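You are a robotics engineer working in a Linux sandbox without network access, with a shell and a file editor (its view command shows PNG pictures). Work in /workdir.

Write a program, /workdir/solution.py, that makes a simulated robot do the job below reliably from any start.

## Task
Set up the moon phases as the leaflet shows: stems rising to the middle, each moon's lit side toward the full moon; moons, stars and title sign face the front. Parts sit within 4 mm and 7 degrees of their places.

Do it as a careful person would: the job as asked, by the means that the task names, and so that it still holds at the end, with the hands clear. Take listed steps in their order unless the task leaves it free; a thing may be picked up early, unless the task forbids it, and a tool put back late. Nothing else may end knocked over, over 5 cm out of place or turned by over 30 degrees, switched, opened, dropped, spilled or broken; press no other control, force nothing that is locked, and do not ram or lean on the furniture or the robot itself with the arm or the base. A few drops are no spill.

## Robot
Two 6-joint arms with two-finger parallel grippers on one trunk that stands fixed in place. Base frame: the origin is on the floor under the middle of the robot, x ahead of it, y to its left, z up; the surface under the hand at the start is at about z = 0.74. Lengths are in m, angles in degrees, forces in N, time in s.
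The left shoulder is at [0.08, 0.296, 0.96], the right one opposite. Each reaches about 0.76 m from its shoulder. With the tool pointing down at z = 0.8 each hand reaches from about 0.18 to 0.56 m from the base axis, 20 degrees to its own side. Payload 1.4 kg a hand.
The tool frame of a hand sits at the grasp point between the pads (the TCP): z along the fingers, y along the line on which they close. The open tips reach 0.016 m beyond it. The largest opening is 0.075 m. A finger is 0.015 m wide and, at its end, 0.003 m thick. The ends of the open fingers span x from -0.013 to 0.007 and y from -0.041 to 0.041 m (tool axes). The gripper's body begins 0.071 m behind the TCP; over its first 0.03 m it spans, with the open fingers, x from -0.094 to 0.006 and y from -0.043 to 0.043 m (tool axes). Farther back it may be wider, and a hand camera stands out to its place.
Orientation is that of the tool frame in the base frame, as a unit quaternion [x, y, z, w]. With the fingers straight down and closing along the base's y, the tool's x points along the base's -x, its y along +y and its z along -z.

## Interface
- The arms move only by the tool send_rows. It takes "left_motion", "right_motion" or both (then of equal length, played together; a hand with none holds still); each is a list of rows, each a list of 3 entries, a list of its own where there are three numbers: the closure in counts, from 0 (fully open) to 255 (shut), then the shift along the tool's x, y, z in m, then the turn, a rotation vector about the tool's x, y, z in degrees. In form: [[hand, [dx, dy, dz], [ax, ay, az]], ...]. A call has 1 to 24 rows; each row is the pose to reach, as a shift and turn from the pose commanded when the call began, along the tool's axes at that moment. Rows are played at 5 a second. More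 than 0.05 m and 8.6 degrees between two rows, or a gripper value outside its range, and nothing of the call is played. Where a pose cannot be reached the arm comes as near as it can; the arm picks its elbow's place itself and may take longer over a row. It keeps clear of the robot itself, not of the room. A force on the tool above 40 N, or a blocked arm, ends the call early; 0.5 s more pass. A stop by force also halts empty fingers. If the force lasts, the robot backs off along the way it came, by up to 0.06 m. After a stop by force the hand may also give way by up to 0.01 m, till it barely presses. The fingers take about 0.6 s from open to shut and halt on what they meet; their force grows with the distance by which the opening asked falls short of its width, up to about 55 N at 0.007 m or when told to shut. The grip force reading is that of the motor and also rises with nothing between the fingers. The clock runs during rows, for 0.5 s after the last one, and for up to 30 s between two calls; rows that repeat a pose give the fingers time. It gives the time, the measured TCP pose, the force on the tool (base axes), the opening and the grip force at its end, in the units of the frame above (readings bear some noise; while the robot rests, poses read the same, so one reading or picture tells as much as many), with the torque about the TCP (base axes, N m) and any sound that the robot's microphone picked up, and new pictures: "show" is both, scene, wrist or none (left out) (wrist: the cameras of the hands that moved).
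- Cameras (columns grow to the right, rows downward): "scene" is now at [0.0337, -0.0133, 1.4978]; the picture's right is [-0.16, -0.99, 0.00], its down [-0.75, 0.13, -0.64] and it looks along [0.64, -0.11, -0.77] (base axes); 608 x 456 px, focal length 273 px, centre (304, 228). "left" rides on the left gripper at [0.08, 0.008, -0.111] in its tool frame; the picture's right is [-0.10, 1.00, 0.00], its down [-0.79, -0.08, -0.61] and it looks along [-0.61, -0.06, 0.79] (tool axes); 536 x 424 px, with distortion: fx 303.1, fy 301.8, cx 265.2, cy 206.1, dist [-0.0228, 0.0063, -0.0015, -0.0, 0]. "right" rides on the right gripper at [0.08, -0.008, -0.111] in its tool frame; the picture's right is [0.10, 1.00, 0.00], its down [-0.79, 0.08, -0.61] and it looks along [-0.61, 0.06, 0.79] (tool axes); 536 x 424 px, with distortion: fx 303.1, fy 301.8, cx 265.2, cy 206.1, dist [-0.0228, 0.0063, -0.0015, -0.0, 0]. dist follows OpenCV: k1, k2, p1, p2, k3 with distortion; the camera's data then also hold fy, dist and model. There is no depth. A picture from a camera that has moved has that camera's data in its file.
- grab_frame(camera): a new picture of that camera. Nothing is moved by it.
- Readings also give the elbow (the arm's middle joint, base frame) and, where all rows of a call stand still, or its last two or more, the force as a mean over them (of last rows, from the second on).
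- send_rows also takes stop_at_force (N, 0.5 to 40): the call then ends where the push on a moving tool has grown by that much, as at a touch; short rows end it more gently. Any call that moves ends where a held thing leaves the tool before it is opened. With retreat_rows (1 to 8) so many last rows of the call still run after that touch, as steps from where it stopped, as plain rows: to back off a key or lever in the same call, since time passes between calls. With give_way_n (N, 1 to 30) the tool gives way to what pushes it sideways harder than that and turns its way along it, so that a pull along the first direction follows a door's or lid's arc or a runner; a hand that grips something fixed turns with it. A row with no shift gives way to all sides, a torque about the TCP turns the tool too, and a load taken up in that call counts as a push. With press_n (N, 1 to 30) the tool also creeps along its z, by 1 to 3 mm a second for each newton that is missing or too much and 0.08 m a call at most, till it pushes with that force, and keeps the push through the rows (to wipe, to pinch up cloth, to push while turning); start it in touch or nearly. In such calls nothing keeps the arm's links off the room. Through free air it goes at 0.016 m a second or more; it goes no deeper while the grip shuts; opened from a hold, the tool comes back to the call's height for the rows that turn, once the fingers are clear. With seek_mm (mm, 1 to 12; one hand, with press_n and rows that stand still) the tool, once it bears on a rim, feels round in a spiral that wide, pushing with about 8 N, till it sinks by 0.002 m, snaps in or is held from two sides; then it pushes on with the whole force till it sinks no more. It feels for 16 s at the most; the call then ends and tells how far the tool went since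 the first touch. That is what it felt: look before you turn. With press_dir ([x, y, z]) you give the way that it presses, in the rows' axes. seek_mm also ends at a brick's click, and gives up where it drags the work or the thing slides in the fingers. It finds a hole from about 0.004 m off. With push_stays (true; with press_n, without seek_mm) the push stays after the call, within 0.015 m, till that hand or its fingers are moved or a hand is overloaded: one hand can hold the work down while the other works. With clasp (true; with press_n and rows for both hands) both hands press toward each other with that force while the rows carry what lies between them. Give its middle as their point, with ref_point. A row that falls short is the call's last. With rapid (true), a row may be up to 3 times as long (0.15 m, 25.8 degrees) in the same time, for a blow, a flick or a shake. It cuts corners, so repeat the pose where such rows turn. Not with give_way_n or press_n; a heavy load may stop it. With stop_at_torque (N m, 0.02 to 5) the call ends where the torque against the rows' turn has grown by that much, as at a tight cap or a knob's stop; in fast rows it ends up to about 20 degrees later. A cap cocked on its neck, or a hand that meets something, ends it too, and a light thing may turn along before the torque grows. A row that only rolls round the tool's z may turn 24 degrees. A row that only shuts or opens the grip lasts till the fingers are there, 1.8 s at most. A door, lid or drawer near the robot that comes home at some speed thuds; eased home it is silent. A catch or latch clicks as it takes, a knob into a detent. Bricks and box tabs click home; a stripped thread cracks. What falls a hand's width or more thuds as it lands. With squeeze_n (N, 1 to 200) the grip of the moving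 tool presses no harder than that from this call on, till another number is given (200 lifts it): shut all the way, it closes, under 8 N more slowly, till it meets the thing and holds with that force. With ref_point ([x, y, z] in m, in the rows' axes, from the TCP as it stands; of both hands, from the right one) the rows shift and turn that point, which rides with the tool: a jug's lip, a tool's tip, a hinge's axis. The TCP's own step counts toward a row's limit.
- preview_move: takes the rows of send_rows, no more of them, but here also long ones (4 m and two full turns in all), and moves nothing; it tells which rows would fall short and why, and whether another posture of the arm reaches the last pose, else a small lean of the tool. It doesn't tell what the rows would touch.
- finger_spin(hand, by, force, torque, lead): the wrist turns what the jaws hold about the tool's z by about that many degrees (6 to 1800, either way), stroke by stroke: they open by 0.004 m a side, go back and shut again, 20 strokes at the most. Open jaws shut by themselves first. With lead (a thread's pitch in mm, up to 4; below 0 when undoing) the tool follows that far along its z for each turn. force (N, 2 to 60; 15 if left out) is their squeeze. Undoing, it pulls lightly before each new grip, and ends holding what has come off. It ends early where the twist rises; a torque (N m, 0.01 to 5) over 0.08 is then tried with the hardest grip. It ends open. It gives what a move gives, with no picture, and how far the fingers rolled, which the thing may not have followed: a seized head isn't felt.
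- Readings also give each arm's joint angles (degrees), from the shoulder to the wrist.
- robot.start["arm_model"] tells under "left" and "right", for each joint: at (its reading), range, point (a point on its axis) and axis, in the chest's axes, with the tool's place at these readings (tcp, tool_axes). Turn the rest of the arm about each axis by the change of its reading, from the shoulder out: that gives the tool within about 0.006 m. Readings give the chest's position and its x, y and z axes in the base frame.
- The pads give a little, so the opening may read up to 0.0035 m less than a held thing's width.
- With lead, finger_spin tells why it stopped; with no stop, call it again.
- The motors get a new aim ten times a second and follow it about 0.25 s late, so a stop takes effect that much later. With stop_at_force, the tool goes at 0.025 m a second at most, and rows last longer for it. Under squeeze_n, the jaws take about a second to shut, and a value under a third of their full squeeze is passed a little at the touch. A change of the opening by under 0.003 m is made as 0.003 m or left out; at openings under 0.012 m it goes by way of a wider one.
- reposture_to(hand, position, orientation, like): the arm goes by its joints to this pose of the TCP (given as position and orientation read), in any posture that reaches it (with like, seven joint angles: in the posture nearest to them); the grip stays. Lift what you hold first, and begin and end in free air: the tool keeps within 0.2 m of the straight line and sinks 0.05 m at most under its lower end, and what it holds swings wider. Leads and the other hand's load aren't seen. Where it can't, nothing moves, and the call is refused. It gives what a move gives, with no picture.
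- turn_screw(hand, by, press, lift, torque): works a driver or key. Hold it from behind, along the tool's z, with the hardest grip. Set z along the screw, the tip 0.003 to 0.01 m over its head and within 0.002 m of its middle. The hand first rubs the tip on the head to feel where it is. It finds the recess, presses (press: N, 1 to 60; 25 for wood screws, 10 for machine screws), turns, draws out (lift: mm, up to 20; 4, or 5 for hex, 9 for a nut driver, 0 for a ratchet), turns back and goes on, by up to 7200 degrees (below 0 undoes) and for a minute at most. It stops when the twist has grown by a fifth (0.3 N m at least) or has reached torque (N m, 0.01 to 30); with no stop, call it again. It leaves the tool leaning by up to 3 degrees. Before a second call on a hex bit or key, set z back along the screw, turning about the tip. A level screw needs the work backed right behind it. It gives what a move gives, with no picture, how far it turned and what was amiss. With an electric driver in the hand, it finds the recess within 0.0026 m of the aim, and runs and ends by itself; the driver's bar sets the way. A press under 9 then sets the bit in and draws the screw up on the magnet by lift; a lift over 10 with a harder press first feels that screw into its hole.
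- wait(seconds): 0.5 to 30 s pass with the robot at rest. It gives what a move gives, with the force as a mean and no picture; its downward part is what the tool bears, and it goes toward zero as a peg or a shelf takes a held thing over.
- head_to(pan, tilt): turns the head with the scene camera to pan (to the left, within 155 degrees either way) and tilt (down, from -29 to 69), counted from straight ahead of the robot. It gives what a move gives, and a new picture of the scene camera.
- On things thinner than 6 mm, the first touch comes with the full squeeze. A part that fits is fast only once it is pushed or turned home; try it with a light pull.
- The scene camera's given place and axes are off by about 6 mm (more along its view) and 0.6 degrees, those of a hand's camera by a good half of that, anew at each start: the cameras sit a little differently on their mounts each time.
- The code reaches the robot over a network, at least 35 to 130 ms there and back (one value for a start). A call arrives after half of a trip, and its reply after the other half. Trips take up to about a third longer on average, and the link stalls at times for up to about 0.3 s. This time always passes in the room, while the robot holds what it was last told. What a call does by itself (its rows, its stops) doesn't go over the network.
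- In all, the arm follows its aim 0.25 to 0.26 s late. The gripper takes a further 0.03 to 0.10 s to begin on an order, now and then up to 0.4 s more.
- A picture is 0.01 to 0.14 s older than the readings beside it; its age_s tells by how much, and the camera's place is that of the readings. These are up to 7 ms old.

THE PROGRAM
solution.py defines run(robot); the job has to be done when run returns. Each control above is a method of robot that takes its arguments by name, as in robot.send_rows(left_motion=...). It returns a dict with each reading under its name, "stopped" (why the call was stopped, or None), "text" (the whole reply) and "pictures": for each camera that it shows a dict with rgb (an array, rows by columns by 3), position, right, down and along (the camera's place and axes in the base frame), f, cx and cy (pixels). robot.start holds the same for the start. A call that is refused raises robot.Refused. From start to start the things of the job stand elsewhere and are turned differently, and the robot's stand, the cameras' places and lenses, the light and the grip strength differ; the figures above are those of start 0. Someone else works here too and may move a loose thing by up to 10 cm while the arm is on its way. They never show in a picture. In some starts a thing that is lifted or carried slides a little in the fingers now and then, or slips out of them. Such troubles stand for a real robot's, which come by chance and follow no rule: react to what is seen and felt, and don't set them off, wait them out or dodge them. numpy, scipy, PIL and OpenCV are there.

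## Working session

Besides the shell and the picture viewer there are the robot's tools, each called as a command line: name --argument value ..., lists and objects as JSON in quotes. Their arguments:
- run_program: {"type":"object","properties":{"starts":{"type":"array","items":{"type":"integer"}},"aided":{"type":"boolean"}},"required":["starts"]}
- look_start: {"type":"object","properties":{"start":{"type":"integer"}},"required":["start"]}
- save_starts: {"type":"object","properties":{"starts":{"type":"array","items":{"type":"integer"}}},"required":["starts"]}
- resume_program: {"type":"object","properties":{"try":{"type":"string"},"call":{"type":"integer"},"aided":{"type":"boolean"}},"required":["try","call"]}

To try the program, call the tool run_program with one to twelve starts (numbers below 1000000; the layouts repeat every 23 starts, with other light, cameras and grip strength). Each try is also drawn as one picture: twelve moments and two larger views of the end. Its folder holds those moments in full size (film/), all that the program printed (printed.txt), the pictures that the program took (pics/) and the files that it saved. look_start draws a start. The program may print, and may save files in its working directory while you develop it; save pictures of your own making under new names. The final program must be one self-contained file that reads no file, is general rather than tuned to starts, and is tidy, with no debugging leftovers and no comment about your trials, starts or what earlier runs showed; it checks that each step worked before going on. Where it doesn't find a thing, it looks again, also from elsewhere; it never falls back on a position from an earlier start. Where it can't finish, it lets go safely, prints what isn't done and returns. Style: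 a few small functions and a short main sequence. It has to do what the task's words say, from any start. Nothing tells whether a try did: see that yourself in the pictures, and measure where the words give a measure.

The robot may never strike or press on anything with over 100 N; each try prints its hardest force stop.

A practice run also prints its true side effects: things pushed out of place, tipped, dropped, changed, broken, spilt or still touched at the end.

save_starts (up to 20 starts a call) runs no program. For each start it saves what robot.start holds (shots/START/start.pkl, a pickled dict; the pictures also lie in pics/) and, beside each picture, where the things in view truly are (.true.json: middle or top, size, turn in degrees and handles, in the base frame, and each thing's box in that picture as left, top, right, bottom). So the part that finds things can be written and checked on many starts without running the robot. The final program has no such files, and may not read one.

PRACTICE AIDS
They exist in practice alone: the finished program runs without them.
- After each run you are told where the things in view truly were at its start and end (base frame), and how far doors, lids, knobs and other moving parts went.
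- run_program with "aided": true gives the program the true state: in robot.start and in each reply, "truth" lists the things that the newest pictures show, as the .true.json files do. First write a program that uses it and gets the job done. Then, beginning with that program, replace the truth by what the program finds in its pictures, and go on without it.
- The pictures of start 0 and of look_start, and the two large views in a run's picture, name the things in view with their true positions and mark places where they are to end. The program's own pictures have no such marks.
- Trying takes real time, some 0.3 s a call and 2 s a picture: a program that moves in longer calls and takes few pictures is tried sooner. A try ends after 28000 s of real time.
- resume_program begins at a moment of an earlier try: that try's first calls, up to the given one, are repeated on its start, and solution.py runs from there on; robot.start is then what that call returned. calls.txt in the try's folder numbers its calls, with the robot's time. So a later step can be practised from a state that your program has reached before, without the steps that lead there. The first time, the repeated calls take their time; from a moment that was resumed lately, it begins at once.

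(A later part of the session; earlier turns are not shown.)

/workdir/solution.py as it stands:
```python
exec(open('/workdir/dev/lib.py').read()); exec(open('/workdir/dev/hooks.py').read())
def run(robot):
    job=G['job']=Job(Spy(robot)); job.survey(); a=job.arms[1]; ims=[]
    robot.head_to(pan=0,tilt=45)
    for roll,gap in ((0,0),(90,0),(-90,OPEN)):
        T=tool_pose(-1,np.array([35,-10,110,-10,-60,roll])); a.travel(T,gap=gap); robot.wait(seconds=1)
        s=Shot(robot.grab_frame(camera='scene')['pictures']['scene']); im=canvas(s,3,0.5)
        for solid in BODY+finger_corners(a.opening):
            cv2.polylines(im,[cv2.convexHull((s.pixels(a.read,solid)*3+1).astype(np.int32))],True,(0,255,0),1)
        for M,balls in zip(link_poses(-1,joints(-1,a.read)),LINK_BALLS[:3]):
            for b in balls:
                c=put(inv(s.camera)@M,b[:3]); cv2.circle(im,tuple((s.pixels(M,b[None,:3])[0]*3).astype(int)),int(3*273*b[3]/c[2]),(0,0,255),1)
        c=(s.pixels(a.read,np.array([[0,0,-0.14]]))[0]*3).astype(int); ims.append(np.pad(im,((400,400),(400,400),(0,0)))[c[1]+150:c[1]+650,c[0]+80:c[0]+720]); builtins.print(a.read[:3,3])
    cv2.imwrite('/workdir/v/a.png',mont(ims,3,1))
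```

```bash
cd /workdir && cat src/h_loose.py src/i_job.py
```

```text
# ---------------------------------------------------------------- parts that have fallen

def new_spots(kit, before, after, last_spot):
    """Spots where the head camera sees outlines that were not there before and that no known part explains."""
    after = after.past(part for part in kit.parts if part.on not in kit.boards[1:])
    spots, square = lattice(MAP_X, MAP_Y, [TABLE + 0.012]).reshape(len(MAP_X), len(MAP_Y), 3), np.ones((3, 3))
    old, new = [sample(norm(cv2.morphologyEx(tones(shot.rgb), cv2.MORPH_GRADIENT, square), axis=2) * free,
                       shot.pixels(np.eye(4), spots)) for shot, free in ((before, 1), (after, after.free))]
    gain = cv2.GaussianBlur(np.clip(new - cv2.dilate(old, square) - 0.05, 0, 0.3), (0, 0), 0.02 / CELL)
    gain /= 1 + (norm((spots - last_spot)[..., :2], axis=2) / 0.2) ** 2
    for _ in range(3):
        spot = spots.reshape(-1, 3)[gain.argmax()]
        print("   new spot", spot * 1000, gain.max() * 1000)
        gain[norm(spots - spot, axis=2) < 0.06] = 0
        yield spot


def glances(arm):
    """Pictures from two steps aside and from where the hand is, as far as there is room."""
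    here, cloud, views = arm.pose, arm.obstacles(), []
    arm.rest_here()
    steps = [here @ turn("z", angle) @ shift(0.04, 0, -0.01) @ turn("z", -angle) for angle in range(0, 360, 30)]
    rooms = np.array([min(min(arm.room(P, arm.gap, cloud), arm.ease(P) / 300, 0.02)
                          for P in (T, tool_pose(arm.side, joints(arm.side, T) + SIDLE))) for T in steps + [here]])
    first = np.minimum(rooms[:-1], np.roll(rooms[:-1], 4)).argmax()
    for k in (first, (first - 4) % len(steps)):
        if rooms[k] > 0.006:
            arm.sidle(steps[k])
            views.append(arm.look())
    (arm.sidle if rooms[-1] > 0.004 else arm.glide)(here)
    return views + [arm.look()]


def showing(arm, part, views):
    """The pictures without the hands and the other parts; of brass parts only edges next to brass count."""
    for shot in views:
        shot = shot.past(arm.kit.but(part)).without(shot.camera @ inv(arm.mount), finger_corners(arm.opening) + BODY[:1])
        yield by_brass(shot, arm.wood) if isinstance(part, (Stem, Sign)) else shot


def pin_down(views, part, model, T, reach, wobble):
    """The pose of a part that lies within reach and about wobble degrees of T, and the share of it that is seen there."""
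    centre, spread = put(T, [0, 0, part.middle]), wobble * np.array([1, 1, 1 if part.period else 0.01])
    turns = np.random.default_rng(0).normal(0, np.radians(spread), (60, 3))
    attitudes = [shift(*-centre) @ T @ shift(z=part.middle) @ nudge([0, 0, 0, *step]) @ shift(z=-part.middle) for step in turns]
    starts = hunt(views, model, centre, attitudes, lattice(*[span(-reach, reach, 0.0015)] * 3))[:3]
    return max([fit(views, model, M, [0.004] * 3 + [*spread], (4, 3, 2, 2)) for M in starts], key=lambda found: found[1])


def at_rest(kit, part, T, eye):
    """The pose near T along the line of sight in which the part just touches the table or a board."""
    sight, options = put(T, [0, 0, part.middle]) - eye, []
    for along in span(-0.02, 0.02, 0.0005):
        M = shift(*along * sight / norm(sight)) @ T
        points = put(M, np.vstack(part.solids + [part.points]))
        floor = [board.size[2] * (abs(put(inv(board.pose), points)[:, :2]) < np.array(board.size[:2]) / 2 - 0.002).all(1)
                 for board in kit.boards]
        options.append((abs((points[:, 2] - TABLE - np.max(floor, 0)).min()) + abs(along) / 4, M))
    return min(options, key=lambda option: option[0])[1]


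def resting_pose(kit, part, views, seen, quality):
    """How a part that was seen rests: flat, if that fits the pictures about as well, else as it was seen."""
    eye, middle = views[-1].camera[:3, 3], shift(z=part.middle)
    flat = (upright(*(seen @ middle)[:3, 3], np.degrees(np.arctan2(seen[0, 2], -seen[1, 2])))
            @ turn("x", 90) @ turn("z", 180 * (seen[2, 1] < 0)) @ inv(middle))
    flat, flat_quality = fit(views, part.edges, at_rest(kit, part, flat, eye), [0.004, 0.001, 0.004, 0.3, 4, 0.01], (4, 3, 2, 2))
    print("   flat", flat_quality)
    T = at_rest(kit, part, flat if flat_quality > quality - 0.08 else seen, eye)
    if isinstance(part, Sign):
        flips = [np.diag([x, y, x * y, 1]) for x in (1, -1) for y in (1, -1)]
        T = min([T @ middle @ flip @ inv(middle) for flip in flips], key=lambda M: norm(between(part.last_seen, M)[3:]))
    return T


def locate_near(arm, spot):
    """Corrects the arm's pose by the large board nearest to a spot, if that can be seen."""
    with suppress(Setback):
        arm.locate(min(arm.kit.boards[:3], key=lambda board: norm(put(board.pose, board.points) - spot, axis=1).min()))


def find_near(arm, part, spot, heading):
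    """Looks for a part round a spot, in a seat, lying or leaning; notes where it is, if it is there."""
    arm.other.park()
    look_from(arm, spot, bearing(arm, spot) + heading, 0, 0.25)
    locate_near(arm, spot)
    views, middle = list(showing(arm, part, glances(arm))), shift(z=part.middle)
    uprights = [turn("z", yaw) @ inv(middle) for yaw in range(0, 360, 6)]
    fallen = [turn("z", 360 * a) @ turn("x", 90 * b ** 3) @ turn("z", 360 * c) @ turn("x", 90 if d < 0.5 else -90) @ inv(middle)
              for a, b, c, d in np.random.default_rng(0).random((1200, 4))]
    shifts = lattice(*[span(-0.055, 0.055, 0.0018)] * 2, span(-0.016, 0.044, 0.004))
    starts = hunt(views, part.edges, np.r_[spot[:2], TABLE + 0.02], fallen + uprights, shifts)[:30:5]
    for board, local in part.seats:
        starts += hunt(views, part.edges, (board.pose @ local @ middle)[:3, 3], uprights, lattice(*[(-0.002, 0, 0.002)] * 3))[:1]
    seen, quality = max([pin_down(views, part, part.edges, T, 0.008, 4) for T in starts], key=lambda found: found[1])
    print("   found", part.name, quality, put(seen, [0, 0, part.middle]) * 1000, lean_of(seen))
    if quality > (0.45 if heading else 0.55):
        for board, local in part.seats:
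            if norm((seen @ middle - board.pose @ local @ middle)[:3, 3]) < 0.004 and abs(seen[2, 2]) > 0.985:
                yaw = yaw_of(part.last_seen) + wrap(yaw_of(seen) - yaw_of(part.last_seen), 180)
                part.on, part.local = board, upright(*local[:3, 3], yaw - yaw_of(board.pose))
                return
        part.local = resting_pose(arm.kit, part, views, seen, quality)
        print("   at rest", put(part.local, [0, 0, part.middle]) * 1000, lean_of(part.local))


FINGER_POINTS = np.vstack([P[(P @ faces[:, :3].T + faces[:, 3]).max(1) < 0.001] for piece, faces in zip(FINGER, FINGER_FACES)
                           for P in [lattice(*[span(a, b, 0.005) for a, b in zip(piece.min(0), piece.max(0))])]])
TIP_POINTS = np.array([(x, y, 16 - 32 * k) for k in span(0, 1, 0.05) for x in span(7, -4 - 29 * k, 6) for y in (0, 3 + 5 * k)]) / 1000


def tip_room(kit, T, gap):
    """The distance from the fingertips to the nearest board."""
    points = put(T, np.vstack([(TIP_POINTS + [0, gap / 2, 0]) * [1, side, 1] for side in (1, -1)]))
    return min((abs(put(inv(board.pose), points)) - np.array(board.size) * [0.5, 0.5, 1]).max(1).min() for board in kit.boards)


def takeovers(taker, part, hold, hold_width):
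    """The grips, the best first, with which a hand can take a part from the other one's hold and set it in its place."""
    kit, aloft, options = taker.kit, shift(z=1.5), []
    fingers = [(FINGER_POINTS + [0, hold_width / 2, 0]) * [1, side, 1] for side in (1, -1)]
    giver = put(aloft @ hold, np.vstack(fingers + [BODY_POINTS]))
    there = near(kit.cloud(part, part.stem), kit.stand.pose @ part.place)
    for grip, width in part.grips:
        placing = place_options(taker, part, grip, width, there)[0]
        for yaw in range(0, 360, 30) if part.period == 0 else [0]:
            T = aloft @ turn("z", yaw) @ grip
            room = min(clearance(P, width + 3 * SPARE, giver) for P in way_in(T)) if placing > -0.5 else 0
            if room > 0.006:
                hidden = blindness(taker, T @ shift(z=-0.03), put(T, [0, 0, 0.01]), giver)
                options.append((placing + min(room, 0.02) / 0.02 - min(hidden, 1) - 5 * width, yaw, grip, width))
    return sorted(options, key=lambda option: -option[0])


def plan_retrieval(arms, part):
    """The arm and grip that take a loose part, and whether it then has to be passed to the other hand."""
    kit, options = arms[0].kit, []
    cloud, ends = near(kit.cloud(), part.pose), [np.eye(4), shift(z=2 * part.middle) @ turn("x", 180)]
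    there = near(kit.cloud(part, part.stem), kit.stand.pose @ part.place)
    poses = [part.pose @ end for end in ends[:1 + isinstance(part, Stem)]]
    direct = [(P @ turn("z", yaw), grip, width, False) for P in poses for grip, width in part.grips
              for yaw in (range(0, 360, 20) if part.period == 0 else [0])]
    for arm, (P, grip, width, passing) in itertools.product(arms, direct + [(P, *g, True) for P in poses for g in part.passing_grips]):
        T = P @ grip
        if T[2, 2] < -0.5:
            raised = shift(z=0.007 * passing) @ T
            score = min(comfort(arm, way_in(raised) + [shift(z=0.04) @ T], width + 1.5 * SPARE, cloud), 0.8)
            if score > 0.3:
                score = min([score] + [tip_room(kit, M, width + 1.5 * SPARE) / 0.009 for M in way_in(raised)])
            if score > 0.3:
                hidden = min(blindness(arm, T @ shift(z=-0.03), put(T, [0, 0, 0.008]), near(kit.cloud(part), T)), 1)
                merit = score - 0.3 * hidden - abs(T[2, 1]) - 0.2 * passing - part.misgiving(arm, grip) / 2
                options.append((merit, arm, P, grip, width, passing))
    for _, arm, P, grip, width, passing in sorted(options, key=lambda option: -option[0])[:60:2]:
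        if takeovers(arm.other, part, grip, width) if passing else place_options(arm, part, grip, width, there)[0] > -0.3:
            return arm, P, grip, width, passing
    raise Blocked(f"no grip takes the fallen {part.name}")


def plan_push(arms, part):
    """The arm, the pose of its shut fingers and the stroke that push a part into the open."""
    kit, points, options = arms[0].kit, put(part.pose, part.points), []
    cloud = near(kit.cloud(part), part.pose, 0.4)
    floor = put(part.pose, np.vstack(part.solids))[:, 2].min()
    low, walls = points[points[:, 2] < floor + 0.012], np.vstack([cloud[cloud[:, 2] > floor + 0.006, :2], [(0, 0)]])
    for heading in range(0, 360, 15):
        way, across = turn("z", heading)[:3, :2].T
        free = [cdist((points + way * k)[:, :2], walls).min() for k in (0, 0.012, 0.024, 0.036)]
        gain = min(free[-1], 0.025) / 0.025 + way[:2] @ ([0.4, 0] - points[0, :2]) / 2
        if min(free) > min(free[0] - 0.001, 0.008):
            behind = np.r_[low[low @ way < min(low @ way) + 0.003, :2].mean(0), floor] - 0.015 * way
            for arm, aside, yaw, tilt in itertools.product(arms, (-0.004, 0, 0.004), range(0, 360, 30), (0, 20, 40)):
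                T = shift(*behind + aside * across) @ hand(yaw, tilt) @ shift(-0.0015, 0, -0.016)
                poses = way_in(shift(z=0.008) @ T) + [shift(*way * k + [0, 0, 0.008]) @ T for k in (0.015, 0.03, 0.045)]
                score = min(comfort(arm, poses, 0, cloud), 0.8)
                if score > 0.3:
                    room = min([tip_room(kit, M, 0) for M in poses] + [clearance(shift(z=0.004) @ T, 0, points) + 0.002])
                    if room > 0.002:
                        options.append((gain + min(score, room / 0.007) - 30 * abs(aside) - tilt / 200, arm, T, 0.045 * way))
    if not options:
        raise Blocked(f"no grip takes the fallen {part.name}")
    return max(options, key=lambda option: option[0])[1:]


def plan_handover(giver, part):
    """The pose in which a part is held out, and the turn, grip and width with which the other hand takes it."""
    taker, hold, cloud = giver.other, inv(part.local), giver.kit.cloud(part)
    spots = lattice((0.34, 0.39), (-0.06, 0, 0.06), (1.0, 1.06))
    poses = np.array([pose(R, spot) for R in Rotation.random(700, 0) for spot in spots])

    def easy(arm, grip):
        return np.minimum(arm.ease(poses @ grip), arm.ease(poses @ grip @ shift(z=-0.07)) + 4)
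    giving, options = easy(giver, hold), []
    for merit, yaw, grip, width in takeovers(taker, part, hold, giver.opening)[:40]:
        both = np.minimum(giving, easy(taker, turn("z", yaw) @ grip))
        options += [(merit + min(both[i], 25) / 25, poses[i], yaw, grip, width) for i in np.argsort(-both)[:3] if both[i] > 8]
    for _, P, yaw, grip, width in sorted(options, key=lambda option: -option[0]):
        hands = [(giver.side, P @ hold), (taker.side, P @ turn("z", yaw) @ grip)]
        if arm_gap(*hands) > 0.04 and min(clearance(T @ shift(z=-back), OPEN, cloud) for _, T in hands for back in (0, 0.07)) > 0.03:
            return P, yaw, grip, width
    raise Setback(f"the {part.name} cannot be passed on")


def come_near(arm, part, grip, gap):
    """Brings the hand to just short of a part that is on no board, by the sight of the part; gives the pose seen."""
    model = arm.other.view_of(part, part.pose) if part.on else part.edges
    arm.travel(standoff(arm, part.pose @ grip, gap, 0.06), gap=gap)
    if not part.on:
        locate_near(arm, part.pose[:3, 3])
    views = list(showing(arm, part, glances(arm)))
    seen, quality = pin_down(views, part, model, part.pose, *((0.024, 3) if part.on else (0.012, 1)))
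    arm.log(f"loose {quality:.2f} {len(views)}", between(part.pose, seen))
    if quality < 0.35:
        raise Missing(part)
    for back in (0.035, 0.018):
        arm.glide(seen @ grip @ shift(z=-back))
        arm.settle(seen @ grip @ shift(z=-back), [0, 0, 0], 0.001)
        closer, quality = fit(list(showing(arm, part, [arm.look()])), model, seen, [0.001] * 3 + [0.5] * 3, (6, 4, 3, 2, 2))
        arm.log(f"loose {quality:.2f}", between(seen, closer))
        seen = closer if quality > 0.4 else seen
    return seen


def take_loose(arm, part, grip, width, spare, press=0.0):
    part.tried = [(arm, grip)]
    seen = come_near(arm, part, grip, width + spare)
    arm.glide(seen @ grip, shift(z=-press) @ seen @ grip, step=0.004)
    shut_on(arm, part, width, width + spare)
    offset = between(arm.pose, seen @ grip)
    arm.log("in hand", offset)
    part.on, part.local = arm, nudge(offset * [1, 0, 1, 0, 1, 0]) @ inv(grip)


def push_free(arms, part):
    arm, start, stroke = plan_push(arms, part)
    print("push", part.name, arm.name, start[:3, 3] * 1000, stroke * 1000, start[2, :3])
    arm.other.park()
    grip = inv(part.pose) @ start
    start = come_near(arm, part, grip, 0) @ grip
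    arm.glide(start, start, shift(*stroke) @ start, step=0.004)
    arm.glide(arm.pose @ shift(z=-0.045))
    part.local = shift(*stroke * 0.7) @ part.local


def retrieve(arms, part):
    try:
        arm, part.local, grip, width, passing = plan_retrieval(arms, part)
    except Blocked:
        push_free(arms, part)
        raise Missing(part) from None
    print("retrieve", part.name, arm.name, passing, grip[:3, 3] * 1000, (part.pose @ grip)[2, :3])
    arm.other.park()
    take_loose(arm, part, grip, width, 1.5 * SPARE, 0.007 * passing)
    part.passing = passing
    arm.glide(shift(z=0.04) @ arm.pose, step=0.006)


def hand_over(giver, part):
    held_out, yaw, grip, width = plan_handover(giver, part)
    print("hand over", held_out[:3, 3], yaw, grip[:3, 3] * 1000, width, lean_of(grip @ turn("y", 180)))
    giver.other.park()
    giver.travel(held_out @ inv(part.local))
    part.local = part.local @ turn("z", yaw)
    take_loose(giver.other, part, grip, width, 3 * SPARE)
    part.passing = False
    giver.fingers(giver.opening + 2 * SPARE)
    giver.glide(giver.pose @ shift(z=-0.06))
    giver.park()


def lay_down(arm, part):
    """Lets go of a part just above a free spot of the table."""
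    cloud, load, options = arm.obstacles(), put(part.local, part.points), []
    hull = np.vstack(finger_corners(arm.opening) + BODY + [load])
    for x, y, yaw, tilt in itertools.product(span(0.24, 0.5, 0.04), span(-0.2, 0.4, 0.05), (-60, 0, 60), (0, 20)):
        T = shift(x, y * arm.side) @ hand(yaw, tilt)
        T[2, 3] = TABLE + 0.004 - put(T, hull)[:, 2].min()
        free = cdist(put(T, load), cloud).min()
        if min(arm.ease(T), arm.ease(shift(z=0.04) @ T)) > 5 and clearance(T, 0.05, cloud) > 0.0035:
            options.append((min(free, 0.08) - abs(y) / 50, T))
    arm.travel(*[shift(z=0.04) @ T for _, T in sorted(options, key=lambda option: -option[0])[:6]])
    arm.rest_here()
    arm.glide(shift(z=-0.045) @ arm.pose, step=0.005)
    part.lose()
    arm.retreat()


# ---------------------------------------------------------------- the job

class Job:
    def __init__(self, robot):
        self.robot, self.kit, self.head_error, self.first_sight = robot, Kit(), np.zeros(3), None
        self.arms = [Arm(robot, self.kit, name) for name in ("left", "right")]
        self.arms[0].other, self.arms[1].other = self.arms[::-1]

    def survey(self):
        """Maps the table with the head camera, the arms out of the way."""
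        for arm in self.arms:
            arm.park()
        for pan, tilt in ((0, 60), (15, 55), (-15, 55)):
            shot = Shot(self.robot.head_to(pan=pan, tilt=tilt)["pictures"]["scene"])
            shot.camera = shift(*self.head_error) @ shot.camera
            missing = map_table(self.kit, shot)
            if not missing:
                break
        if not all(board.known for board in missing):
            raise Setback("cannot find the " + " and the ".join(board.name for board in missing))
        return shot

    def calibrate(self):
        """Lets each hand find its fingers and its rack, and shifts the map to where the hands see it."""
        for arm, rack in zip(self.arms, (self.kit.moon_rack, self.kit.stem_rack)):
            spot = put(rack.pose, [0, 0, 0.02])
            for heading in (0, 30, -30):
                look_from(arm, spot, bearing(arm, spot) + heading, 5)
                if arm.find_fingers():
                    break
                print("SETBACK (fingers not found)")
            arm.wood = board_tone(arm.past_hands(arm.locate(rack, wide=True)), rack)
        self.head_error = -np.mean([arm.error[6:] for arm in self.arms], 0) * [1, 1, 0]
        for thing in self.kit.boards + [self.kit.leaflet]:
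            if thing.local is not None:
                thing.local = shift(*self.head_error) @ thing.local
        for arm in self.arms:
            arm.error[6:] += self.head_error
            arm.usual = arm.error.copy()

    def bring_stand(self):
        for _ in range(6):
            route, gain = stand_route(self.kit)
            print("route", len(route), gain, route[0][:2, 3], yaw_of(route[0]), route[-1][:2, 3], yaw_of(route[-1]))
            if gain < 1.5 or len(route) < 3:
                return
            arm, grip, count = plan_slide(self.arms, route)
            slide(arm, grip, route[:count])
            self.survey()

    def find_moons(self):
        arm, rack, views = self.arms[0], self.kit.moon_rack, []
        spot = put(rack.pose, [0, 0, 0.035])
        for heading, tilt in ((-45, 20), (0, 30), (45, 20)):
            look_from(arm, spot, bearing(arm, spot) + heading, tilt)
            views.append(arm.past_hands(arm.locate(rack)))
        name_moons(self.kit, self.kit.moons, views)

    def prepare(self):
        for step in (self.survey, self.calibrate, self.find_moons, self.survey, self.bring_stand):
            self.persist(step)
        self.first_sight = self.survey()
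        for part in self.kit.parts:
            part.seats = [(part.on, part.local), (self.kit.stand, part.place)]

    def find_part(self, part):
        """Searches where a part was last seen and where the head camera sees something new, from several sides."""
        if part.known:
            part.lose()
        last = put(part.last_seen, [0, 0, part.middle])
        news = list(new_spots(self.kit, self.first_sight, self.survey(), last))
        seats = [put(board.pose @ local, [0, 0, part.middle]) for board, local in part.seats]
        spots = [seat for seat in seats if norm(seat - last) < 0.01] + [news[0], np.r_[last[:2], TABLE + 0.02]] + news[1:]
        for heading, spot in itertools.product((0, 50, -50), spots):
            with suppress(Blocked):
                find_near(self.arms[int(spot[1] < 0)], part, spot, heading)
            if part.known:
                return
        raise Blocked(f"the {part.name} is nowhere to be seen")

    def seated(self, part):
        return part.on is self.kit.stand and part.local[2, 3] < part.place[2, 3] + 0.0035 and lean_of(part.local) < 10

    def done(self, part):
        return self.seated(part) and straight(part)

    def set_part(self, part):
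        if part.on is None:
            self.find_part(part)
        if part.on is None:
            retrieve(self.arms, part)
        elif part.on in self.kit.boards and not self.seated(part):
            pick(self.arms, part)
        if part.passing:
            hand_over(part.on, part)
        if part.on in self.arms:
            place(part.on, part)
        twist(self.arms, part)

    def build(self):
        """Sets the parts in their order. One that is blocked waits till another is set."""
        tries, waiting = dict.fromkeys(self.kit.parts, 0), []
        while True:
            ready = [part for part in self.kit.parts if not self.done(part) and tries[part] < 7 and part not in waiting
                     and (part.stem is None or self.done(part.stem))]
            if not ready:
                return
            part = ready[0]
            tries[part] += 1
            try:
                self.set_part(part)
                waiting.clear()
            except Setback as setback:
                self.recover(setback, part)
                if part.on in self.arms and tries[part] in (4, 7):
                    self.persist(lay_down, part.on, part)
                elif part.on not in self.arms and isinstance(setback, Blocked):
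                    tries[part] -= part.known
                    waiting.append(part)

    def inspect(self, aside):
        """Looks at the stand from four places and measures what is on it; a part that is not seen there is lost."""
        stand, views, maps = self.kit.stand, [], []
        for arm in self.arms:
            arm.other.park()
            for along, heading in ((-0.02, -5), (0.08, -35)):
                look_from(arm, put(stand.pose, [-along * arm.side, 0, 0.11]), yaw_of(stand.pose) + 90 + heading * arm.side + aside, 20)
                views.append(arm.past_hands(arm.locate(stand)))
                maps.append(colour_maps(views[-1], arm.wood))
        self.arms[1].park()
        crowned = [moon.stem for moon in self.kit.moons if moon.on is stand]
        for part in self.kit.parts:
            if part.on is stand and part not in crowned:
                try:
                    measure_standing(self.arms[0], part, views, loosely=True)
                    self.arms[0].log("final " + part.name, between(part.place, part.local))
                    print("      ", true_error(self.kit, part), "off", off_place(part) * 1000)
                except Missing:
                    print("SETBACK missing at the end", part.name)
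                    part.lose()
        for moon in self.kit.moons:
            if moon.on is stand and lit_side_wrong(moon, views, maps):
                print("SETBACK lit side wrong", moon.name)
                moon.local = moon.local @ turn("z", 180)

    def recover(self, setback, thing):
        """Draws back, notes what has failed or gone missing and maps the table anew."""
        print("SETBACK", setback)
        thing.failed, thing.tried = thing.failed + thing.tried, []
        if isinstance(setback, Missing) and setback.part is thing and thing.on not in self.arms and thing in self.kit.parts:
            thing.lose()
        for last in (False, False, True):
            for arm in self.arms:
                arm.retreat()
                arm.error, arm.last_fix = arm.usual.copy(), np.zeros(3)
            with suppress(*[] if last else [Setback]):
                return self.survey()

    def persist(self, step, *args):
        for _ in range(3):
            try:
                return step(*args)
            except Setback as setback:
                self.recover(setback, self.kit.stand)
        return step(*args)

    def withdraw(self):
        """Puts down what a hand still holds and takes both hands clear."""
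        for arm in self.arms:
            if arm.held:
                with suppress(Setback):
                    lay_down(arm, arm.held)
        for arm in self.arms:
            with suppress(Setback):
                arm.park()

    def undone(self):
        return [part.name for part in self.kit.parts if not self.done(part)]


def run(robot):
    job = Job(robot)
    try:
        job.prepare()
        for aside in (0, 25, -25):
            job.build()
            job.persist(job.inspect, aside)
            if not job.undone():
                break
    except Setback as setback:
        print("Gave up:", setback)
    job.withdraw()
    if job.undone():
        print("Not done:", ", ".join(job.undone()))
```

```bash
cd /workdir && cat src/b_vision.py src/d_survey.py src/d_tmoons.py
```

```text
# ---------------------------------------------------------------- pictures and edge models

class Shot:
    """A picture with its camera's pose. free marks the pixels that nothing known hides, likely those where edges count."""

    def __init__(self, picture):
        axes = np.c_[picture["right"], picture["down"], picture["along"]]
        self.camera = pose(Rotation.from_matrix(axes), picture["position"])
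        self.focal = np.array([picture["f"], picture.get("fy", picture["f"])])
        self.centre = np.array([picture["cx"], picture["cy"]])
        self.lens = picture.get("dist", np.zeros(5))
        self.rgb = cv2.GaussianBlur(picture["rgb"].astype(np.float32), (0, 0), 0.7)
        self.free = np.pad(np.ones(np.array(self.rgb.shape[:2]) - 6, np.uint8), 3)
        self.likely = np.ones(self.free.shape, np.float32)

    def changed(self, **changes):
        other = object.__new__(Shot)
        other.__dict__.update(self.__dict__, **changes)
        return other

    def pixels(self, T, points):
        X = put(inv(self.camera) @ T, points)
        u = X[..., :2] / np.maximum(X[..., 2:], 0.01)
        x, y, r = u[..., :1], u[..., 1:], np.minimum((u * u).sum(-1, keepdims=True), 4)
        k1, k2, p1, p2 = self.lens[:4]
        skew = np.concatenate([2 * p1 * x * y + p2 * (r + 2 * x * x), p1 * (r + 2 * y * y) + 2 * p2 * x * y], -1)
        return np.clip((u * (1 + k1 * r + k2 * r * r) + skew) * self.focal + self.centre, -5000, 5000)

    def eye(self, T):
        return (inv(T) @ self.camera)[:3, 3]

    def without(self, T, solids):
        """The same picture with the outlines of convex solids hidden."""
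        other = self.changed(free=self.free.copy())
        for solid in solids:
            if put(inv(self.camera) @ T, solid)[:, 2].min() < 0.005:
                continue
            outline = cv2.convexHull(self.pixels(T, solid).round().astype(np.int32))
            cv2.fillConvexPoly(other.free, outline, 0)
            cv2.polylines(other.free, [outline], True, 0, 6)
        return other

    def past(self, parts):
        """The same picture without what those of the parts cover whose places are known."""
        shot = self
        for part in parts:
            if part.known:
                shot = shot.without(part.pose, part.solids)
        return shot


def sample(image, pixels):
    rows = pixels.astype(np.float32).reshape(len(pixels), -1, 2)
    return cv2.remap(image, rows, None, cv2.INTER_LINEAR).reshape(pixels.shape[:-1] + image.shape[2:])


def tones(rgb):
    """Lightness and two colour ratios that do not change with shade: green to red and blue to green."""
    log = np.log(rgb + 8)
    return np.stack([log.mean(-1), log[..., 1] - log[..., 0], log[..., 2] - log[..., 1]], -1)


def line(a, b, step=0.003):
    """Edge points, each a position and a direction."""
    a, b = np.array(a, float), np.array(b, float)
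    count = max(2, round(norm(b - a) / step))
    return np.c_[a + np.outer((np.arange(count) + 0.5) / count, b - a), np.tile((b - a) / norm(b - a), (count, 1))]


def arc(centre, radius, degrees, u=(1, 0, 0), v=(0, 1, 0)):
    c, s = np.cos(np.radians(degrees))[:, None], np.sin(np.radians(degrees))[:, None]
    return np.c_[centre + radius * (c * u + s * v), c * v - s * u]


def hole(x, y, z, radius):
    return arc(np.array([x, y, z]), radius, np.arange(0, 360, 30))


def box(eye, size, step=0.005):
    """The visible edges of a box that stands on z = 0, but for the foot of a face that is seen edge on."""
    x, y, z = size[0] / 2, size[1] / 2, size[2]
    corners, ahead = [(-x, -y), (x, -y), (x, y), (-x, y)], [-y - eye[1], eye[0] - x, eye[1] - y, -x - eye[0]]
    edges = []
    for i in range(4):
        a, b = corners[i], corners[(i + 1) % 4]
        spacing = step * (norm(np.subtract(a, b)) / 0.15) ** 0.5
        foot = line([*a, 0], [*b, 0], spacing)
        apart = z * ahead[i] / np.hypot(ahead[i], eye[2]) / norm(foot[:, :3] - eye, axis=1)
        edges += [line([*a, z], [*b, z], spacing), foot[apart > 0.015]]
        if max(ahead[i], ahead[i - 1]) > 0:
            edges.append(line([*a, 0], [*a, z], step))
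    return np.vstack(edges)


def rod(eye, radius, low, high, foot=False, top=False, step=0.003):
    """The outline of a cylinder round z."""
    near = np.r_[eye[:2], 0] / norm(eye[:2])
    across, k = np.cross([0, 0, 1], near), min(radius / norm(eye[:2]), 1)
    sides = [radius * (k * near + sign * np.sqrt(1 - k * k) * across) for sign in (1, -1)]
    edges = [line(side + [0, 0, low], side + [0, 0, high], step) for side in sides]
    if foot:
        edges.append(arc(np.array([0, 0, low]), radius, span(-50, 50, 10), near * np.sign(eye[2] - low), across))
    if top:
        edges.append(arc(np.array([0, 0, high]), radius, span(-50, 50, 20), near * np.sign(high - eye[2]), across))
    return np.vstack(edges)


def moved(T, edges):
    return np.c_[put(T, edges[:, :3]), edges[:, 3:] @ T[:3, :3].T]


def in_sight(points, eye, solids):
    """Which points have no solid, given as its pose and its faces, in their line of sight."""
    keep = np.ones(len(points), bool)
    for T, faces in solids:
        normals = faces[:, :3] @ T[:3, :3].T
        start = normals @ (eye - T[:3, 3]) + faces[:, 3]
        rate = (points - eye) @ normals.T + 1e-12
        cross = -start / rate
        keep &= np.where(rate < 0, cross, 0).max(1) > np.where(rate > 0, cross, 1).min(1).clip(max=0.995)
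    return keep


def unhidden(edges, eye, solids):
    keep = in_sight(edges[:, :3], eye, solids)
    return edges[keep] if keep.any() else edges[:1]


def edge_pixels(shot, T, edges):
    at = shot.pixels(T, edges[:, :3])
    along = shot.pixels(T, edges[:, :3] + 1e-4 * edges[:, 3:]) - at
    along /= norm(along, axis=1, keepdims=True) + 1e-12
    return at, along, np.c_[-along[:, 1], along[:, 0]]


def find_edges(shot, T, edges, reach):
    """For each model point the picture's edge next to it: its pixel, normal and weight, and what is in view."""
    at, along, across = edge_pixels(shot, T, edges)
    offsets = span(-reach - 1.5, reach + 1.5, 0.5)
    strip = at[:, None] + offsets[:, None] * across[:, None]
    profile = sum(sample(shot.rgb, strip + k * along[:, None]) for k in (-1.2, 0, 1.2)) / 3
    slope = norm((profile[:, 4:] - profile[:, :-4]) / (profile.mean(1, keepdims=True) + 12), axis=2) / 2
    offsets, middle = offsets[3:-3], slope[:, 1:-1]
    peaks = (middle >= slope[:, :-2]) & (middle > slope[:, 2:]) & (sample(shot.likely, strip[:, 3:-3]) > 0.5)
    merit = peaks * np.minimum(middle, 0.25) * np.exp(-(offsets / reach) ** 2)
    rows, best = np.arange(len(edges)), merit.argmax(1)
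    a, b, c = (slope[rows, best + k] for k in range(3))
    offset = offsets[best] + np.clip(0.25 * (a - c) / np.minimum(a - 2 * b + c, -1e-9), -0.5, 0.5)
    in_view = sample(shot.free, at[:, None])[:, 0] > 0
    weight = in_view * (merit.max(1) > 0) * np.clip((b - 0.025) / 0.06, 0, 1)
    return at + offset[:, None] * across, across, weight, in_view


def adjust(terms, spread, x, expected=0, reaches=(8, 5, 3, 2, 2)):
    """Refines shifts and turns x, off by about spread (m and degrees), till edge models lie on their pictures.

    A term is a picture, a model and the model's pose as a function of x. Also gives, for each term, how many
    of its points lie on edges and how many are in view.
    """
    stiffness = np.diag(2 / (spread * np.resize(np.repeat([1, np.pi / 180], 3), len(x))) ** 2)
    for reach in reaches:
        edges = [model(shot.eye(placed(x))) for shot, model, placed in terms]
        found = [find_edges(shot, placed(x), e, reach) for (shot, _, placed), e in zip(terms, edges)]
        weight = np.concatenate([f[2] for f in found])

        def misses(y):
            return [((shot.pixels(placed(y), e[:, :3]) - f[0]) * f[1]).sum(1)
                    for (shot, _, placed), e, f in zip(terms, edges, found)]
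        miss = np.concatenate(misses(x))
        J = np.stack([np.concatenate(misses(x + step)) - miss for step in np.eye(len(x)) * 1e-5], 1) / 1e-5
        for _ in range(4):
            w = weight / (1 + (miss / (0.4 * reach)) ** 2) ** 2
            step = -np.linalg.solve(J.T @ (J * w[:, None]) + stiffness, J.T @ (w * miss) + stiffness @ (x - expected))
            x, miss = x + step, miss + J @ step
    return x, np.array([((f[2] * (abs(miss) < 1)).sum(), f[3].sum()) for f, miss in zip(found, misses(x))])


def share(tally):
    return tally[..., 0] / np.maximum(tally[..., 1], 16)


def fit(views, model, T, spread, reaches=(8, 5, 3, 2, 2), start=None):
    """Refines the pose T of a model in some pictures; also gives the share of it that lies on edges."""
    terms = [(shot, model, lambda x: T @ nudge(x)) for shot in views]
    x, tally = adjust(terms, spread, between(T, T if start is None else start), 0, reaches)
    return T @ nudge(x), share(tally.sum(0))


def edge_maps(shot):
    """For eight directions, how much each pixel speaks for or against an edge."""
    log = np.log(cv2.GaussianBlur(shot.rgb, (0, 0), 1.0) + 12)
    gx, gy = cv2.Sobel(log, -1, 1, 0) / 8, cv2.Sobel(log, -1, 0, 1) / 8
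    maps = np.stack([norm(gx * np.cos(a) + gy * np.sin(a), axis=2) for a in np.arange(8, dtype=np.float32) * np.pi / 8])
    maps = np.clip(maps - 0.7 * np.roll(maps, 4, 0), 0, 0.07) / 0.07 * shot.likely - 0.3
    return np.stack([cv2.dilate(m, np.ones((3, 3))) for m in maps]) * shot.free


def edge_cells(shot, T, edges):
    """Where edge points fall in the edge maps: direction, row and column."""
    at, _, across = edge_pixels(shot, T, edges)
    return np.c_[(np.arctan2(across[:, 1], across[:, 0]) * 8 / np.pi).round() % 8, at[:, ::-1].round()].astype(int)


def votes(shot, edges, poses):
    """How well the edges lie on the picture's in each of many poses."""
    maps = edge_maps(shot)
    cells = edge_cells(shot, np.eye(4), np.vstack([moved(T, edges) for T in poses])).clip(0, np.array(maps.shape) - 1)
    return maps[tuple(cells.T)].reshape(len(poses), -1).sum(1)


def slider(shot, reach):
    """A function that gives the votes for edges in a pose, for every shift in the picture of up to reach pixels."""
    maps, size = np.pad(edge_maps(shot), [(0, 0)] + [(2 * reach, 2 * reach)] * 2), 2 * reach + 1

    def slid(T, edges):
        cells, total = edge_cells(shot, T, edges) + [0, reach, reach], np.zeros((size, size), np.float32)
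        inside = ((cells >= 0) & (cells < np.array(maps.shape) - [0, 2 * reach, 2 * reach])).all(1)
        for k, v, u in cells[inside]:
            total += maps[k, v:v + size, u:u + size]
        return total, inside
    return slid


def sweep(shot, model, T, reach, turns=(0,), zooms=(1,)):
    """Slides the model over the picture, up to reach pixels; gives the best pose for each turn and zoom."""
    slid, edges, results = slider(shot, reach), model(shot.eye(T)), []
    for angle, zoom in itertools.product(turns, zooms):
        M = turn("z", angle) @ inv(shot.camera) @ T
        M[:3, 3] /= zoom
        total, inside = slid(shot.camera @ M, edges)
        if inside.any():
            slide = np.array(np.unravel_index(total.argmax(), total.shape))[::-1] - reach
            M[:2, 3] += slide / shot.focal * np.median(put(M, edges[inside, :3])[:, 2])
            results.append((total.max(), shot.camera @ M))
    return [M for _, M in sorted(results, key=lambda r: -r[0])]


def hunt(views, model, centre, attitudes, shifts):
    """Tries a model about a centre in each attitude with all shifts; gives the best pose for each, the best first."""
    offsets = [(shot.pixels(shift(*centre), shifts) - shot.pixels(np.eye(4), centre)).round().astype(int) for shot in views]
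    reach, results = min(abs(np.array(offsets)).max(), 110), []
    sliders = [slider(shot, reach) for shot in views]
    cells = [(offset.clip(-reach, reach) + reach) @ [1, 2 * reach + 1] for offset in offsets]
    for attitude in attitudes:
        T, total = shift(*centre) @ attitude, 0
        for shot, slid, cell in zip(views, sliders, cells):
            eye = shot.eye(T)
            edges = model(eye)
            broadside = norm(np.cross(edges[:, 3:], eye / norm(eye)), axis=1)
            total += slid(T, edges[np.diff(np.cumsum(broadside).round(), prepend=0) > 0])[0].take(cell)
        results.append((total.max(), shift(*shifts[total.argmax()]) @ T))
    return [T for _, T in sorted(results, key=lambda r: -r[0])]


def search(shot, model, T, spread, reach, turns=(0,), zooms=(1,)):
    """The best of the fits that start from a sweep's best results, and from either side of the best of these."""
    def merit(result):
        return result[1] - 0.002 * norm(between(T, result[0])[:3] / spread[:3]) ** 2
    best = max([fit([shot], model, T, spread, start=M) for M in [T] + sweep(shot, model, T, reach, turns, zooms)[:4]], key=merit)
    return max([best] + [fit([shot], model, T, spread, (5, 3, 2, 2), best[0] @ shift(x)) for x in (-0.008, 0.008)], key=merit)


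# ---------------------------------------------------------------- map of the table

CELL = 0.0025
MAP_X, MAP_Y = np.arange(0.15, 0.9, CELL), np.arange(-0.7, 0.7, CELL)


def table_map(shot, height):
    """The picture as seen from straight above: its tones, less those of the bare table."""
    spots = lattice(MAP_X, MAP_Y, [TABLE + height]).reshape(len(MAP_X), len(MAP_Y), 3)
    pixels = shot.pixels(np.eye(4), spots)
    tone = tones(sample(shot.rgb, pixels))
    middle = (abs(spots[..., 0] - 0.42) < 0.22) & (abs(spots[..., 1]) < 0.4)
    return (tone - np.median(tone[middle], 0)) * sample(shot.free, pixels)[..., None]


def rectangle(likeness, size, border=0.0125):
    """The place and yaw at which a rectangle stands out best from its border, and by how much."""
    inner = np.round(np.array(size[:2]) / CELL / 2).astype(int) * 2 + 1
    outer, best = inner + 2 * round(border / CELL), (-1, None)
    middle = np.array(likeness.shape[::-1]) / 2
    for yaw in range(-180, 0, 3):
        warp = cv2.getRotationMatrix2D(tuple(middle), -yaw, 1) + [[0, 0, 300 - middle[0]], [0, 0, 300 - middle[1]]]
        turned = cv2.warpAffine(likeness.astype(np.float32), warp, (600, 600))
        inside, whole = (cv2.boxFilter(turned, -1, tuple(box_size[::-1]), normalize=False) for box_size in (inner, outer))
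        score = inside / inner.prod() - (whole - inside) / (outer.prod() - inner.prod())
        _, top, _, at = cv2.minMaxLoc(score.astype(np.float32))
        if top > best[0]:
            column, row = cv2.invertAffineTransform(warp) @ [*at, 1]
            best = top, upright(MAP_X[0] + row * CELL, MAP_Y[0] + column * CELL, TABLE, yaw)
    return best


def footprint(T, size, margin=0.0):
    local = put(inv(T), lattice(MAP_X, MAP_Y, [TABLE]))[:, :2]
    return (abs(local) < np.array(size[:2]) / 2 + margin).all(1).reshape(len(MAP_X), len(MAP_Y))


def find_leaflet(kit, tone):
    """The leaflet is the large white patch; its lower edge stands on the table and it leans back from there."""
    paper = ((tone[..., 0] > 0.05) & (tone[..., 1] > 0.17) & (tone[..., 2] > 0.2)).astype(np.uint8)
    paper[:, abs(MAP_Y) > 0.45] = 0
    count, labels, stats, _ = cv2.connectedComponentsWithStats(paper)
    if count < 2 or stats[1:, cv2.CC_STAT_AREA].max() < 1500:
        return np.zeros(paper.shape, bool)
    rows, columns = np.nonzero(labels == 1 + stats[1:, cv2.CC_STAT_AREA].argmax())
    hull = cv2.convexHull(np.c_[columns, rows].astype(np.int32))
    corners = cv2.approxPolyDP(hull, 4, True)[:, 0]
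    corners = np.c_[MAP_X[corners[:, 1]], MAP_Y[corners[:, 0]]]
    sides = [(a, b) for a, b in zip(corners, np.roll(corners, -1, 0)) if abs(a - b)[1] > max(0.2, abs(a - b)[0])]
    a, b = sorted(min(sides, key=lambda s: s[0][0] + s[1][0]), key=lambda p: -p[1])
    kit.leaflet.local = upright(*(a + b) / 2, TABLE, np.degrees(np.arctan2(*(b - a)[::-1])))
    kit.leaflet.points = put(turn("x", -20), lattice(span(-0.215, 0.215, 0.012), [0], span(0, 0.29, 0.012)))
    return cv2.dilate(cv2.fillConvexPoly(np.zeros_like(paper), hull, 1), np.ones((5, 5))) > 0


def level(T):
    return upright(T[0, 3], T[1, 3], TABLE, yaw_of(T))


def settle_board(kit, shot, board, T):
    """Fits a board both ways round; a board seen before keeps its way, and its place unless the new one fits better."""
    ways = [T, T @ turn("z", 180)]
    if board.known:
        ways = [board.local, min(ways, key=lambda M: abs(wrap(yaw_of(M) - yaw_of(board.local))))]
    elif board in (kit.block, kit.moon_rack):
        ways = [T]
    shot = shot.past(part for part in kit.parts if part.on is not board)
    fits = [fit([shot], kit.model(board), M, [0.01, 0.01, 0.002, 0.3, 0.3, 3], (3, 2, 2)) for M in ways]
    board.local = level(max(fits, key=lambda found: found[1])[0])


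def map_table(kit, shot):
    """Finds the leaflet and the boards in a picture of the head camera; gives those that it misses."""
    missing, taken = [], find_leaflet(kit, table_map(shot, 0))
    tone = table_map(shot, 0.016)
    light, grey, blue = tone.transpose(2, 0, 1)
    slate = np.clip((grey - 0.12) / 0.12, 0, 1) * (light < 0.2)
    brass = np.clip(-blue / 0.15, 0, 1) * (grey > 0)
    wood = np.maximum(np.clip((grey - 0.6 * np.maximum(blue, 0)) / 0.08, 0, 1) * (blue < 0.17), brass)
    wood *= ~cv2.dilate(cv2.morphologyEx((slate > 0.9).astype(np.uint8), cv2.MORPH_OPEN, np.ones((15, 15))),
                        np.ones((5, 5))).astype(bool)
    filled = cv2.morphologyEx(wood, cv2.MORPH_CLOSE, np.ones((13, 13))) / 2 + wood / 2
    left = np.clip(0.5 + MAP_Y / 0.2, 0.3, 1)
    for board, likeness in ((kit.stand, slate), (kit.moon_rack, filled * left), (kit.stem_rack, wood), (kit.block, wood)):
        if not kit.emptied(board):
            score, T = rectangle(likeness * ~taken * (footprint(board.local, board.size, 0.14) if board.known else 1), board.size)
            board.score = score
            if score < 0.3:
                missing.append(board)
                continue
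            settle_board(kit, shot, board, T)
        taken |= footprint(board.local, board.size, 0.008)
    return missing


# ---------------------------------------------------------------- telling the moons apart

def board_tone(shot, board):
    pixels = shot.pixels(board.pose, board.points)[:, None]
    return np.median(tones(sample(shot.rgb, pixels))[sample(shot.free, pixels) > 0], 0)


def colour_maps(shot, wood):
    """How much each pixel looks like navy (-1 to 1) and like brass (0 to 1), judged against a board's tone."""
    tone = tones(shot.rgb) - wood
    blue = tone[..., 1] + tone[..., 2]
    navy, brass = np.clip((blue - tone[..., 0] / 4 - 0.32) / 0.08, -1, 1), np.clip((-blue - 0.3) / 0.2, 0, 1)
    return np.dstack([navy, brass]).astype(np.float32) * shot.free[..., None]


def moon_skin():
    """Evenly spread points on a moon's rim and faces: position, normal, and x in parts of the half chord."""
    outward = arc(np.zeros(3), 1, np.arange(-20, 201, 10), v=(0, 0, 1))[:, :3]
    rim = [np.c_[Moon.radius * outward + [0, y, 0], outward, -np.ones(len(outward)) * 2] for y in (-0.0015, 0.0015)]
    disc = lattice(span(-0.0195, 0.0195, 0.003), [0], span(-0.018, 0.018, 0.004))
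    disc = disc[norm(disc, axis=1) < 0.0205]
    chord = disc[:, 0] / np.sqrt(Moon.radius ** 2 - disc[:, 2] ** 2)
    faces = [np.c_[disc + [0, 0.004 * s, 0], np.tile([0, s, 0], (len(disc), 1)), chord] for s in (1, -1)]
    return np.vstack(rim + faces) + [0, 0, Moon.middle, 0, 0, 0, 0]


SKIN = moon_skin()


def navy_votes(views, maps, spots, yaw, skin, others=()):
    """For moons at the spots, how much navy the pictures show at each point of the skin."""
    votes, turned = 0, moved(turn("z", yaw), skin[:, :6])
    points = spots[:, None] + turned[:, :3]
    for shot, image in zip(views, maps):
        sight = shot.camera[:3, 3] - points
        weight = np.clip((sight * turned[:, 3:]).sum(2) / norm(sight, axis=2), 0, 1)
        weight *= in_sight(points.mean(0), shot.camera[:3, 3], others)
        votes += weight * sample(image[..., 0], shot.pixels(np.eye(4), points))
    return votes


def moon_spots(views, maps, spots, count):
    """The poses, among the spots and all yaws, at which rims and sockets of standing moons are seen best."""
    socket = spots[:, None] + lattice([0], [0], (0.001, 0.005, 0.009))
    brass = sum(sample(image[..., 1], shot.pixels(np.eye(4), socket)).mean(1) for shot, image in zip(views, maps))
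    likely = np.argsort(-brass)[:1200]
    spots, yaws, rim = spots[likely], np.arange(0, 180, 12), SKIN[SKIN[:, 6] < -1][::2]
    scores = np.array([4 * navy_votes(views, maps, spots, yaw, rim).mean(1) + brass[likely] for yaw in yaws])
    found = []
    for _ in range(count):
        k, i = np.unravel_index(scores.argmax(), scores.shape)
        found.append(upright(*spots[i], yaws[k]))
        scores[:, norm(spots - spots[i], axis=1) < 0.024] = -9
    return found


def phase_fits(views, maps, T, others, moons):
    """For each of the moons, the pose near T in which its dark part explains the most navy, and how much."""
    spots, yaws = T[:3, 3] + lattice(*[span(-0.006, 0.006, 0.002)] * 2, [0]), np.arange(0, 360, 10)
    votes = np.array([navy_votes(views, maps, spots, yaw, SKIN, others) for yaw in yaws])
    fits = []
    for moon in moons:
        scores = votes @ (SKIN[:, 6] < moon.terminator)
        k, i = np.unravel_index(scores.argmax(), scores.shape)
        fits.append((scores[k, i], upright(*spots[i], yaws[k])))
    return fits


def lit_side_wrong(moon, views, maps):
    """Whether a moon's dark part is clearly seen on the side where its lit part is believed to be."""
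    dark = (SKIN[:, 6] < moon.terminator) & (SKIN[:, 6] > -2)
    believed, turned = [navy_votes(views, maps, moon.pose[None, :3, 3], yaw_of(moon.pose) + half, SKIN)[0] @ dark for half in (0, 180)]
    print("   lit", moon.name, believed, turned)
    return turned > believed + 10


def name_moons(kit, moons, views):
    """Finds the moons that stand on their rack and tells each one's phase and lit side."""
    rack = kit.moon_rack
    maps = [colour_maps(shot, board_tone(shot, rack)) for shot in views]
    spots = put(rack.pose, lattice(span(-0.075, 0.075, 0.0025), span(-0.11, 0.11, 0.0025), rack.size[2:]))
    poses = moon_spots(views, maps, spots, len(moons))
    cores = [(T, moons[0].cores[0]) for T in poses]
    fits = [phase_fits(views, maps, T, cores[:j] + cores[j + 1:], moons) for j, T in enumerate(poses)]
    merit = np.array([[score - abs(wrap(yaw_of(T) - yaw_of(kit.stand.pose @ moon.place))) / 1000
                       for moon, (score, T) in zip(moons, row)] for row in fits])
    for j, i in zip(*linear_sum_assignment(-merit)):
        moon, T = moons[i], fits[j][i][1]
        others = [(inv(T) @ M, faces) for M, faces in cores[:j] + cores[j + 1:]]
        seen, _ = fit(views, lambda eye: unhidden(moon.edges(eye), eye, others), T,
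                      [0.003, 0.003, 0.001, 0.3, 0.3, 8], (5, 3, 2, 2))
        moon.on, moon.local = rack, inv(rack.pose) @ upright(*seen[:2, 3], T[2, 3], yaw_of(seen))
```

```bash
cd /workdir && ls dev runs && cat dev/sol_whole.py dev/res.sh dev/dryall.sh dev/lg.sh && wc -l dev/*.py
```

```text
dev:
__pycache__
b1.py
b2.py
b3.py
base.py
build.py
data.py
dry.py
dryall.sh
dv.py
ed.py
final_v1.py
fing.py
hooks.py
k2.py
kin.py
lg.sh
lib.py
mont.py
res.sh
rh.py
rp.py
sol_resume_moons.py
sol_sign.py
sol_sign2.py
sol_whole.py
t1.py
t10.py
t11.py
t12.py
t13.py
t14.py
t15.py
t16.py
t17.py
t18.py
t19.py
t2.py
t20.py
t21.py
t22.py
t23.py
t24.py
t25.py
t3.py
t4.py
t5.py
t6.py
t7.py
t8.py
t9.py
top.py
truth.py
vis.py
vw.py

runs:
002_start1
004_start1
005_start1
006_start1
006_start10
006_start2
006_start4
008_start1
009_start1
010_start2
011_start2
012_start13
012_start16
012_start17
012_start3
012_start5
012_start7
012_start8
012_start9
013_start17
013_start2
013_start3
014_start16
014_start17
014_start7
014_start9
015_start2
016_start2
017_start2
018_start2
019_start10
020_start12
020_start13
020_start3
020_start5
021_start0
021_start9
022_start0
022_start2
022_start20
022_start9
023_start2
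024_start2
025_start2
026_start2
027_start2
028_start1
028_start11
028_start14
028_start15
028_start4
028_start6
029_start12
029_start14
029_start17
029_start22
029_start4
029_start6
030_start14
031_start14
032_start17
033_start14
033_start17
033_start22
033_start6
034_start17
035_start11
035_start6
036_start6
037_start11
038_start11
039_start11
040_start6
041_start9
042_start9
043_start9
044_start9
045_start9
046_start207
046_start212
047_start207
048_start18
048_start19
048_start21
048_start26
049_start21
050_start21
051_start19
052_start19
053_start19
054_start19
055_start0
exec(open('/workdir/dev/lib.py').read()); exec(open('/workdir/dev/hooks.py').read())
def run(robot):
    G['job']=Job(Spy(robot)); whole(G['job'])
# res.sh run call 'python statements'
d=$(ls -d /workdir/runs/$1* | head -1); f=$d/dbg/c$2.pkl; [ -n "$4" ] && f=$4
cat > /workdir/solution.py <<EOT
exec(open('/workdir/dev/lib.py').read()); exec(open('/workdir/dev/hooks.py').read())
def run(robot):
    job=restore('$f',Spy(robot)); kit=job.kit
    $3
    whole(job,False)
EOT
cd /workdir; export OMP_NUM_THREADS=1 OPENBLAS_NUM_THREADS=1
a=(); b=(); i=0; for s in "$@"; do if (( i++ % 2 )); then b+=($s); else a+=($s); fi; done
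python dev/dry.py ${a[@]} > /tmp/d1.txt 2>&1 & python dev/dry.py ${b[@]} > /tmp/d2.txt 2>&1; wait; cat /tmp/d1.txt /tmp/d2.txt
# compact log: lg.sh run [from-regex]
grep -v " q 0\.[6-9]\| sink \|  opening\| slide \| held \[\| hand \[\| grasp \[\| align \|TRUE.*vs\| swing " /workdir/runs/$1*/dbg/log.txt | sed 's/  */ /g' | cut -c1-${2:-150}
    17 dev/b1.py
    16 dev/b2.py
    13 dev/b3.py
    29 dev/base.py
    16 dev/build.py
     8 dev/data.py
    69 dev/dry.py
     5 dev/dv.py
     4 dev/ed.py
  2045 dev/final_v1.py
    20 dev/fing.py
   158 dev/hooks.py
    17 dev/k2.py
    31 dev/kin.py
    12 dev/lib.py
    12 dev/mont.py
    11 dev/rh.py
    21 dev/rp.py
    11 dev/sol_resume_moons.py
    30 dev/sol_sign.py
    33 dev/sol_sign2.py
     3 dev/sol_whole.py
    17 dev/t1.py
    11 dev/t10.py
    30 dev/t11.py
    18 dev/t12.py
    32 dev/t13.py
    13 dev/t14.py
    12 dev/t15.py
    15 dev/t16.py
     7 dev/t17.py
    17 dev/t18.py
    39 dev/t19.py
    34 dev/t2.py
     5 dev/t20.py
    21 dev/t21.py
    10 dev/t22.py
     8 dev/t23.py
    14 dev/t24.py
    13 dev/t25.py
    23 dev/t3.py
    26 dev/t4.py
     9 dev/t5.py
    10 dev/t6.py
    13 dev/t7.py
    15 dev/t8.py
     7 dev/t9.py
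    16 dev/top.py
     6 dev/truth.py
   118 dev/vis.py
    11 dev/vw.py
  3151 total
```

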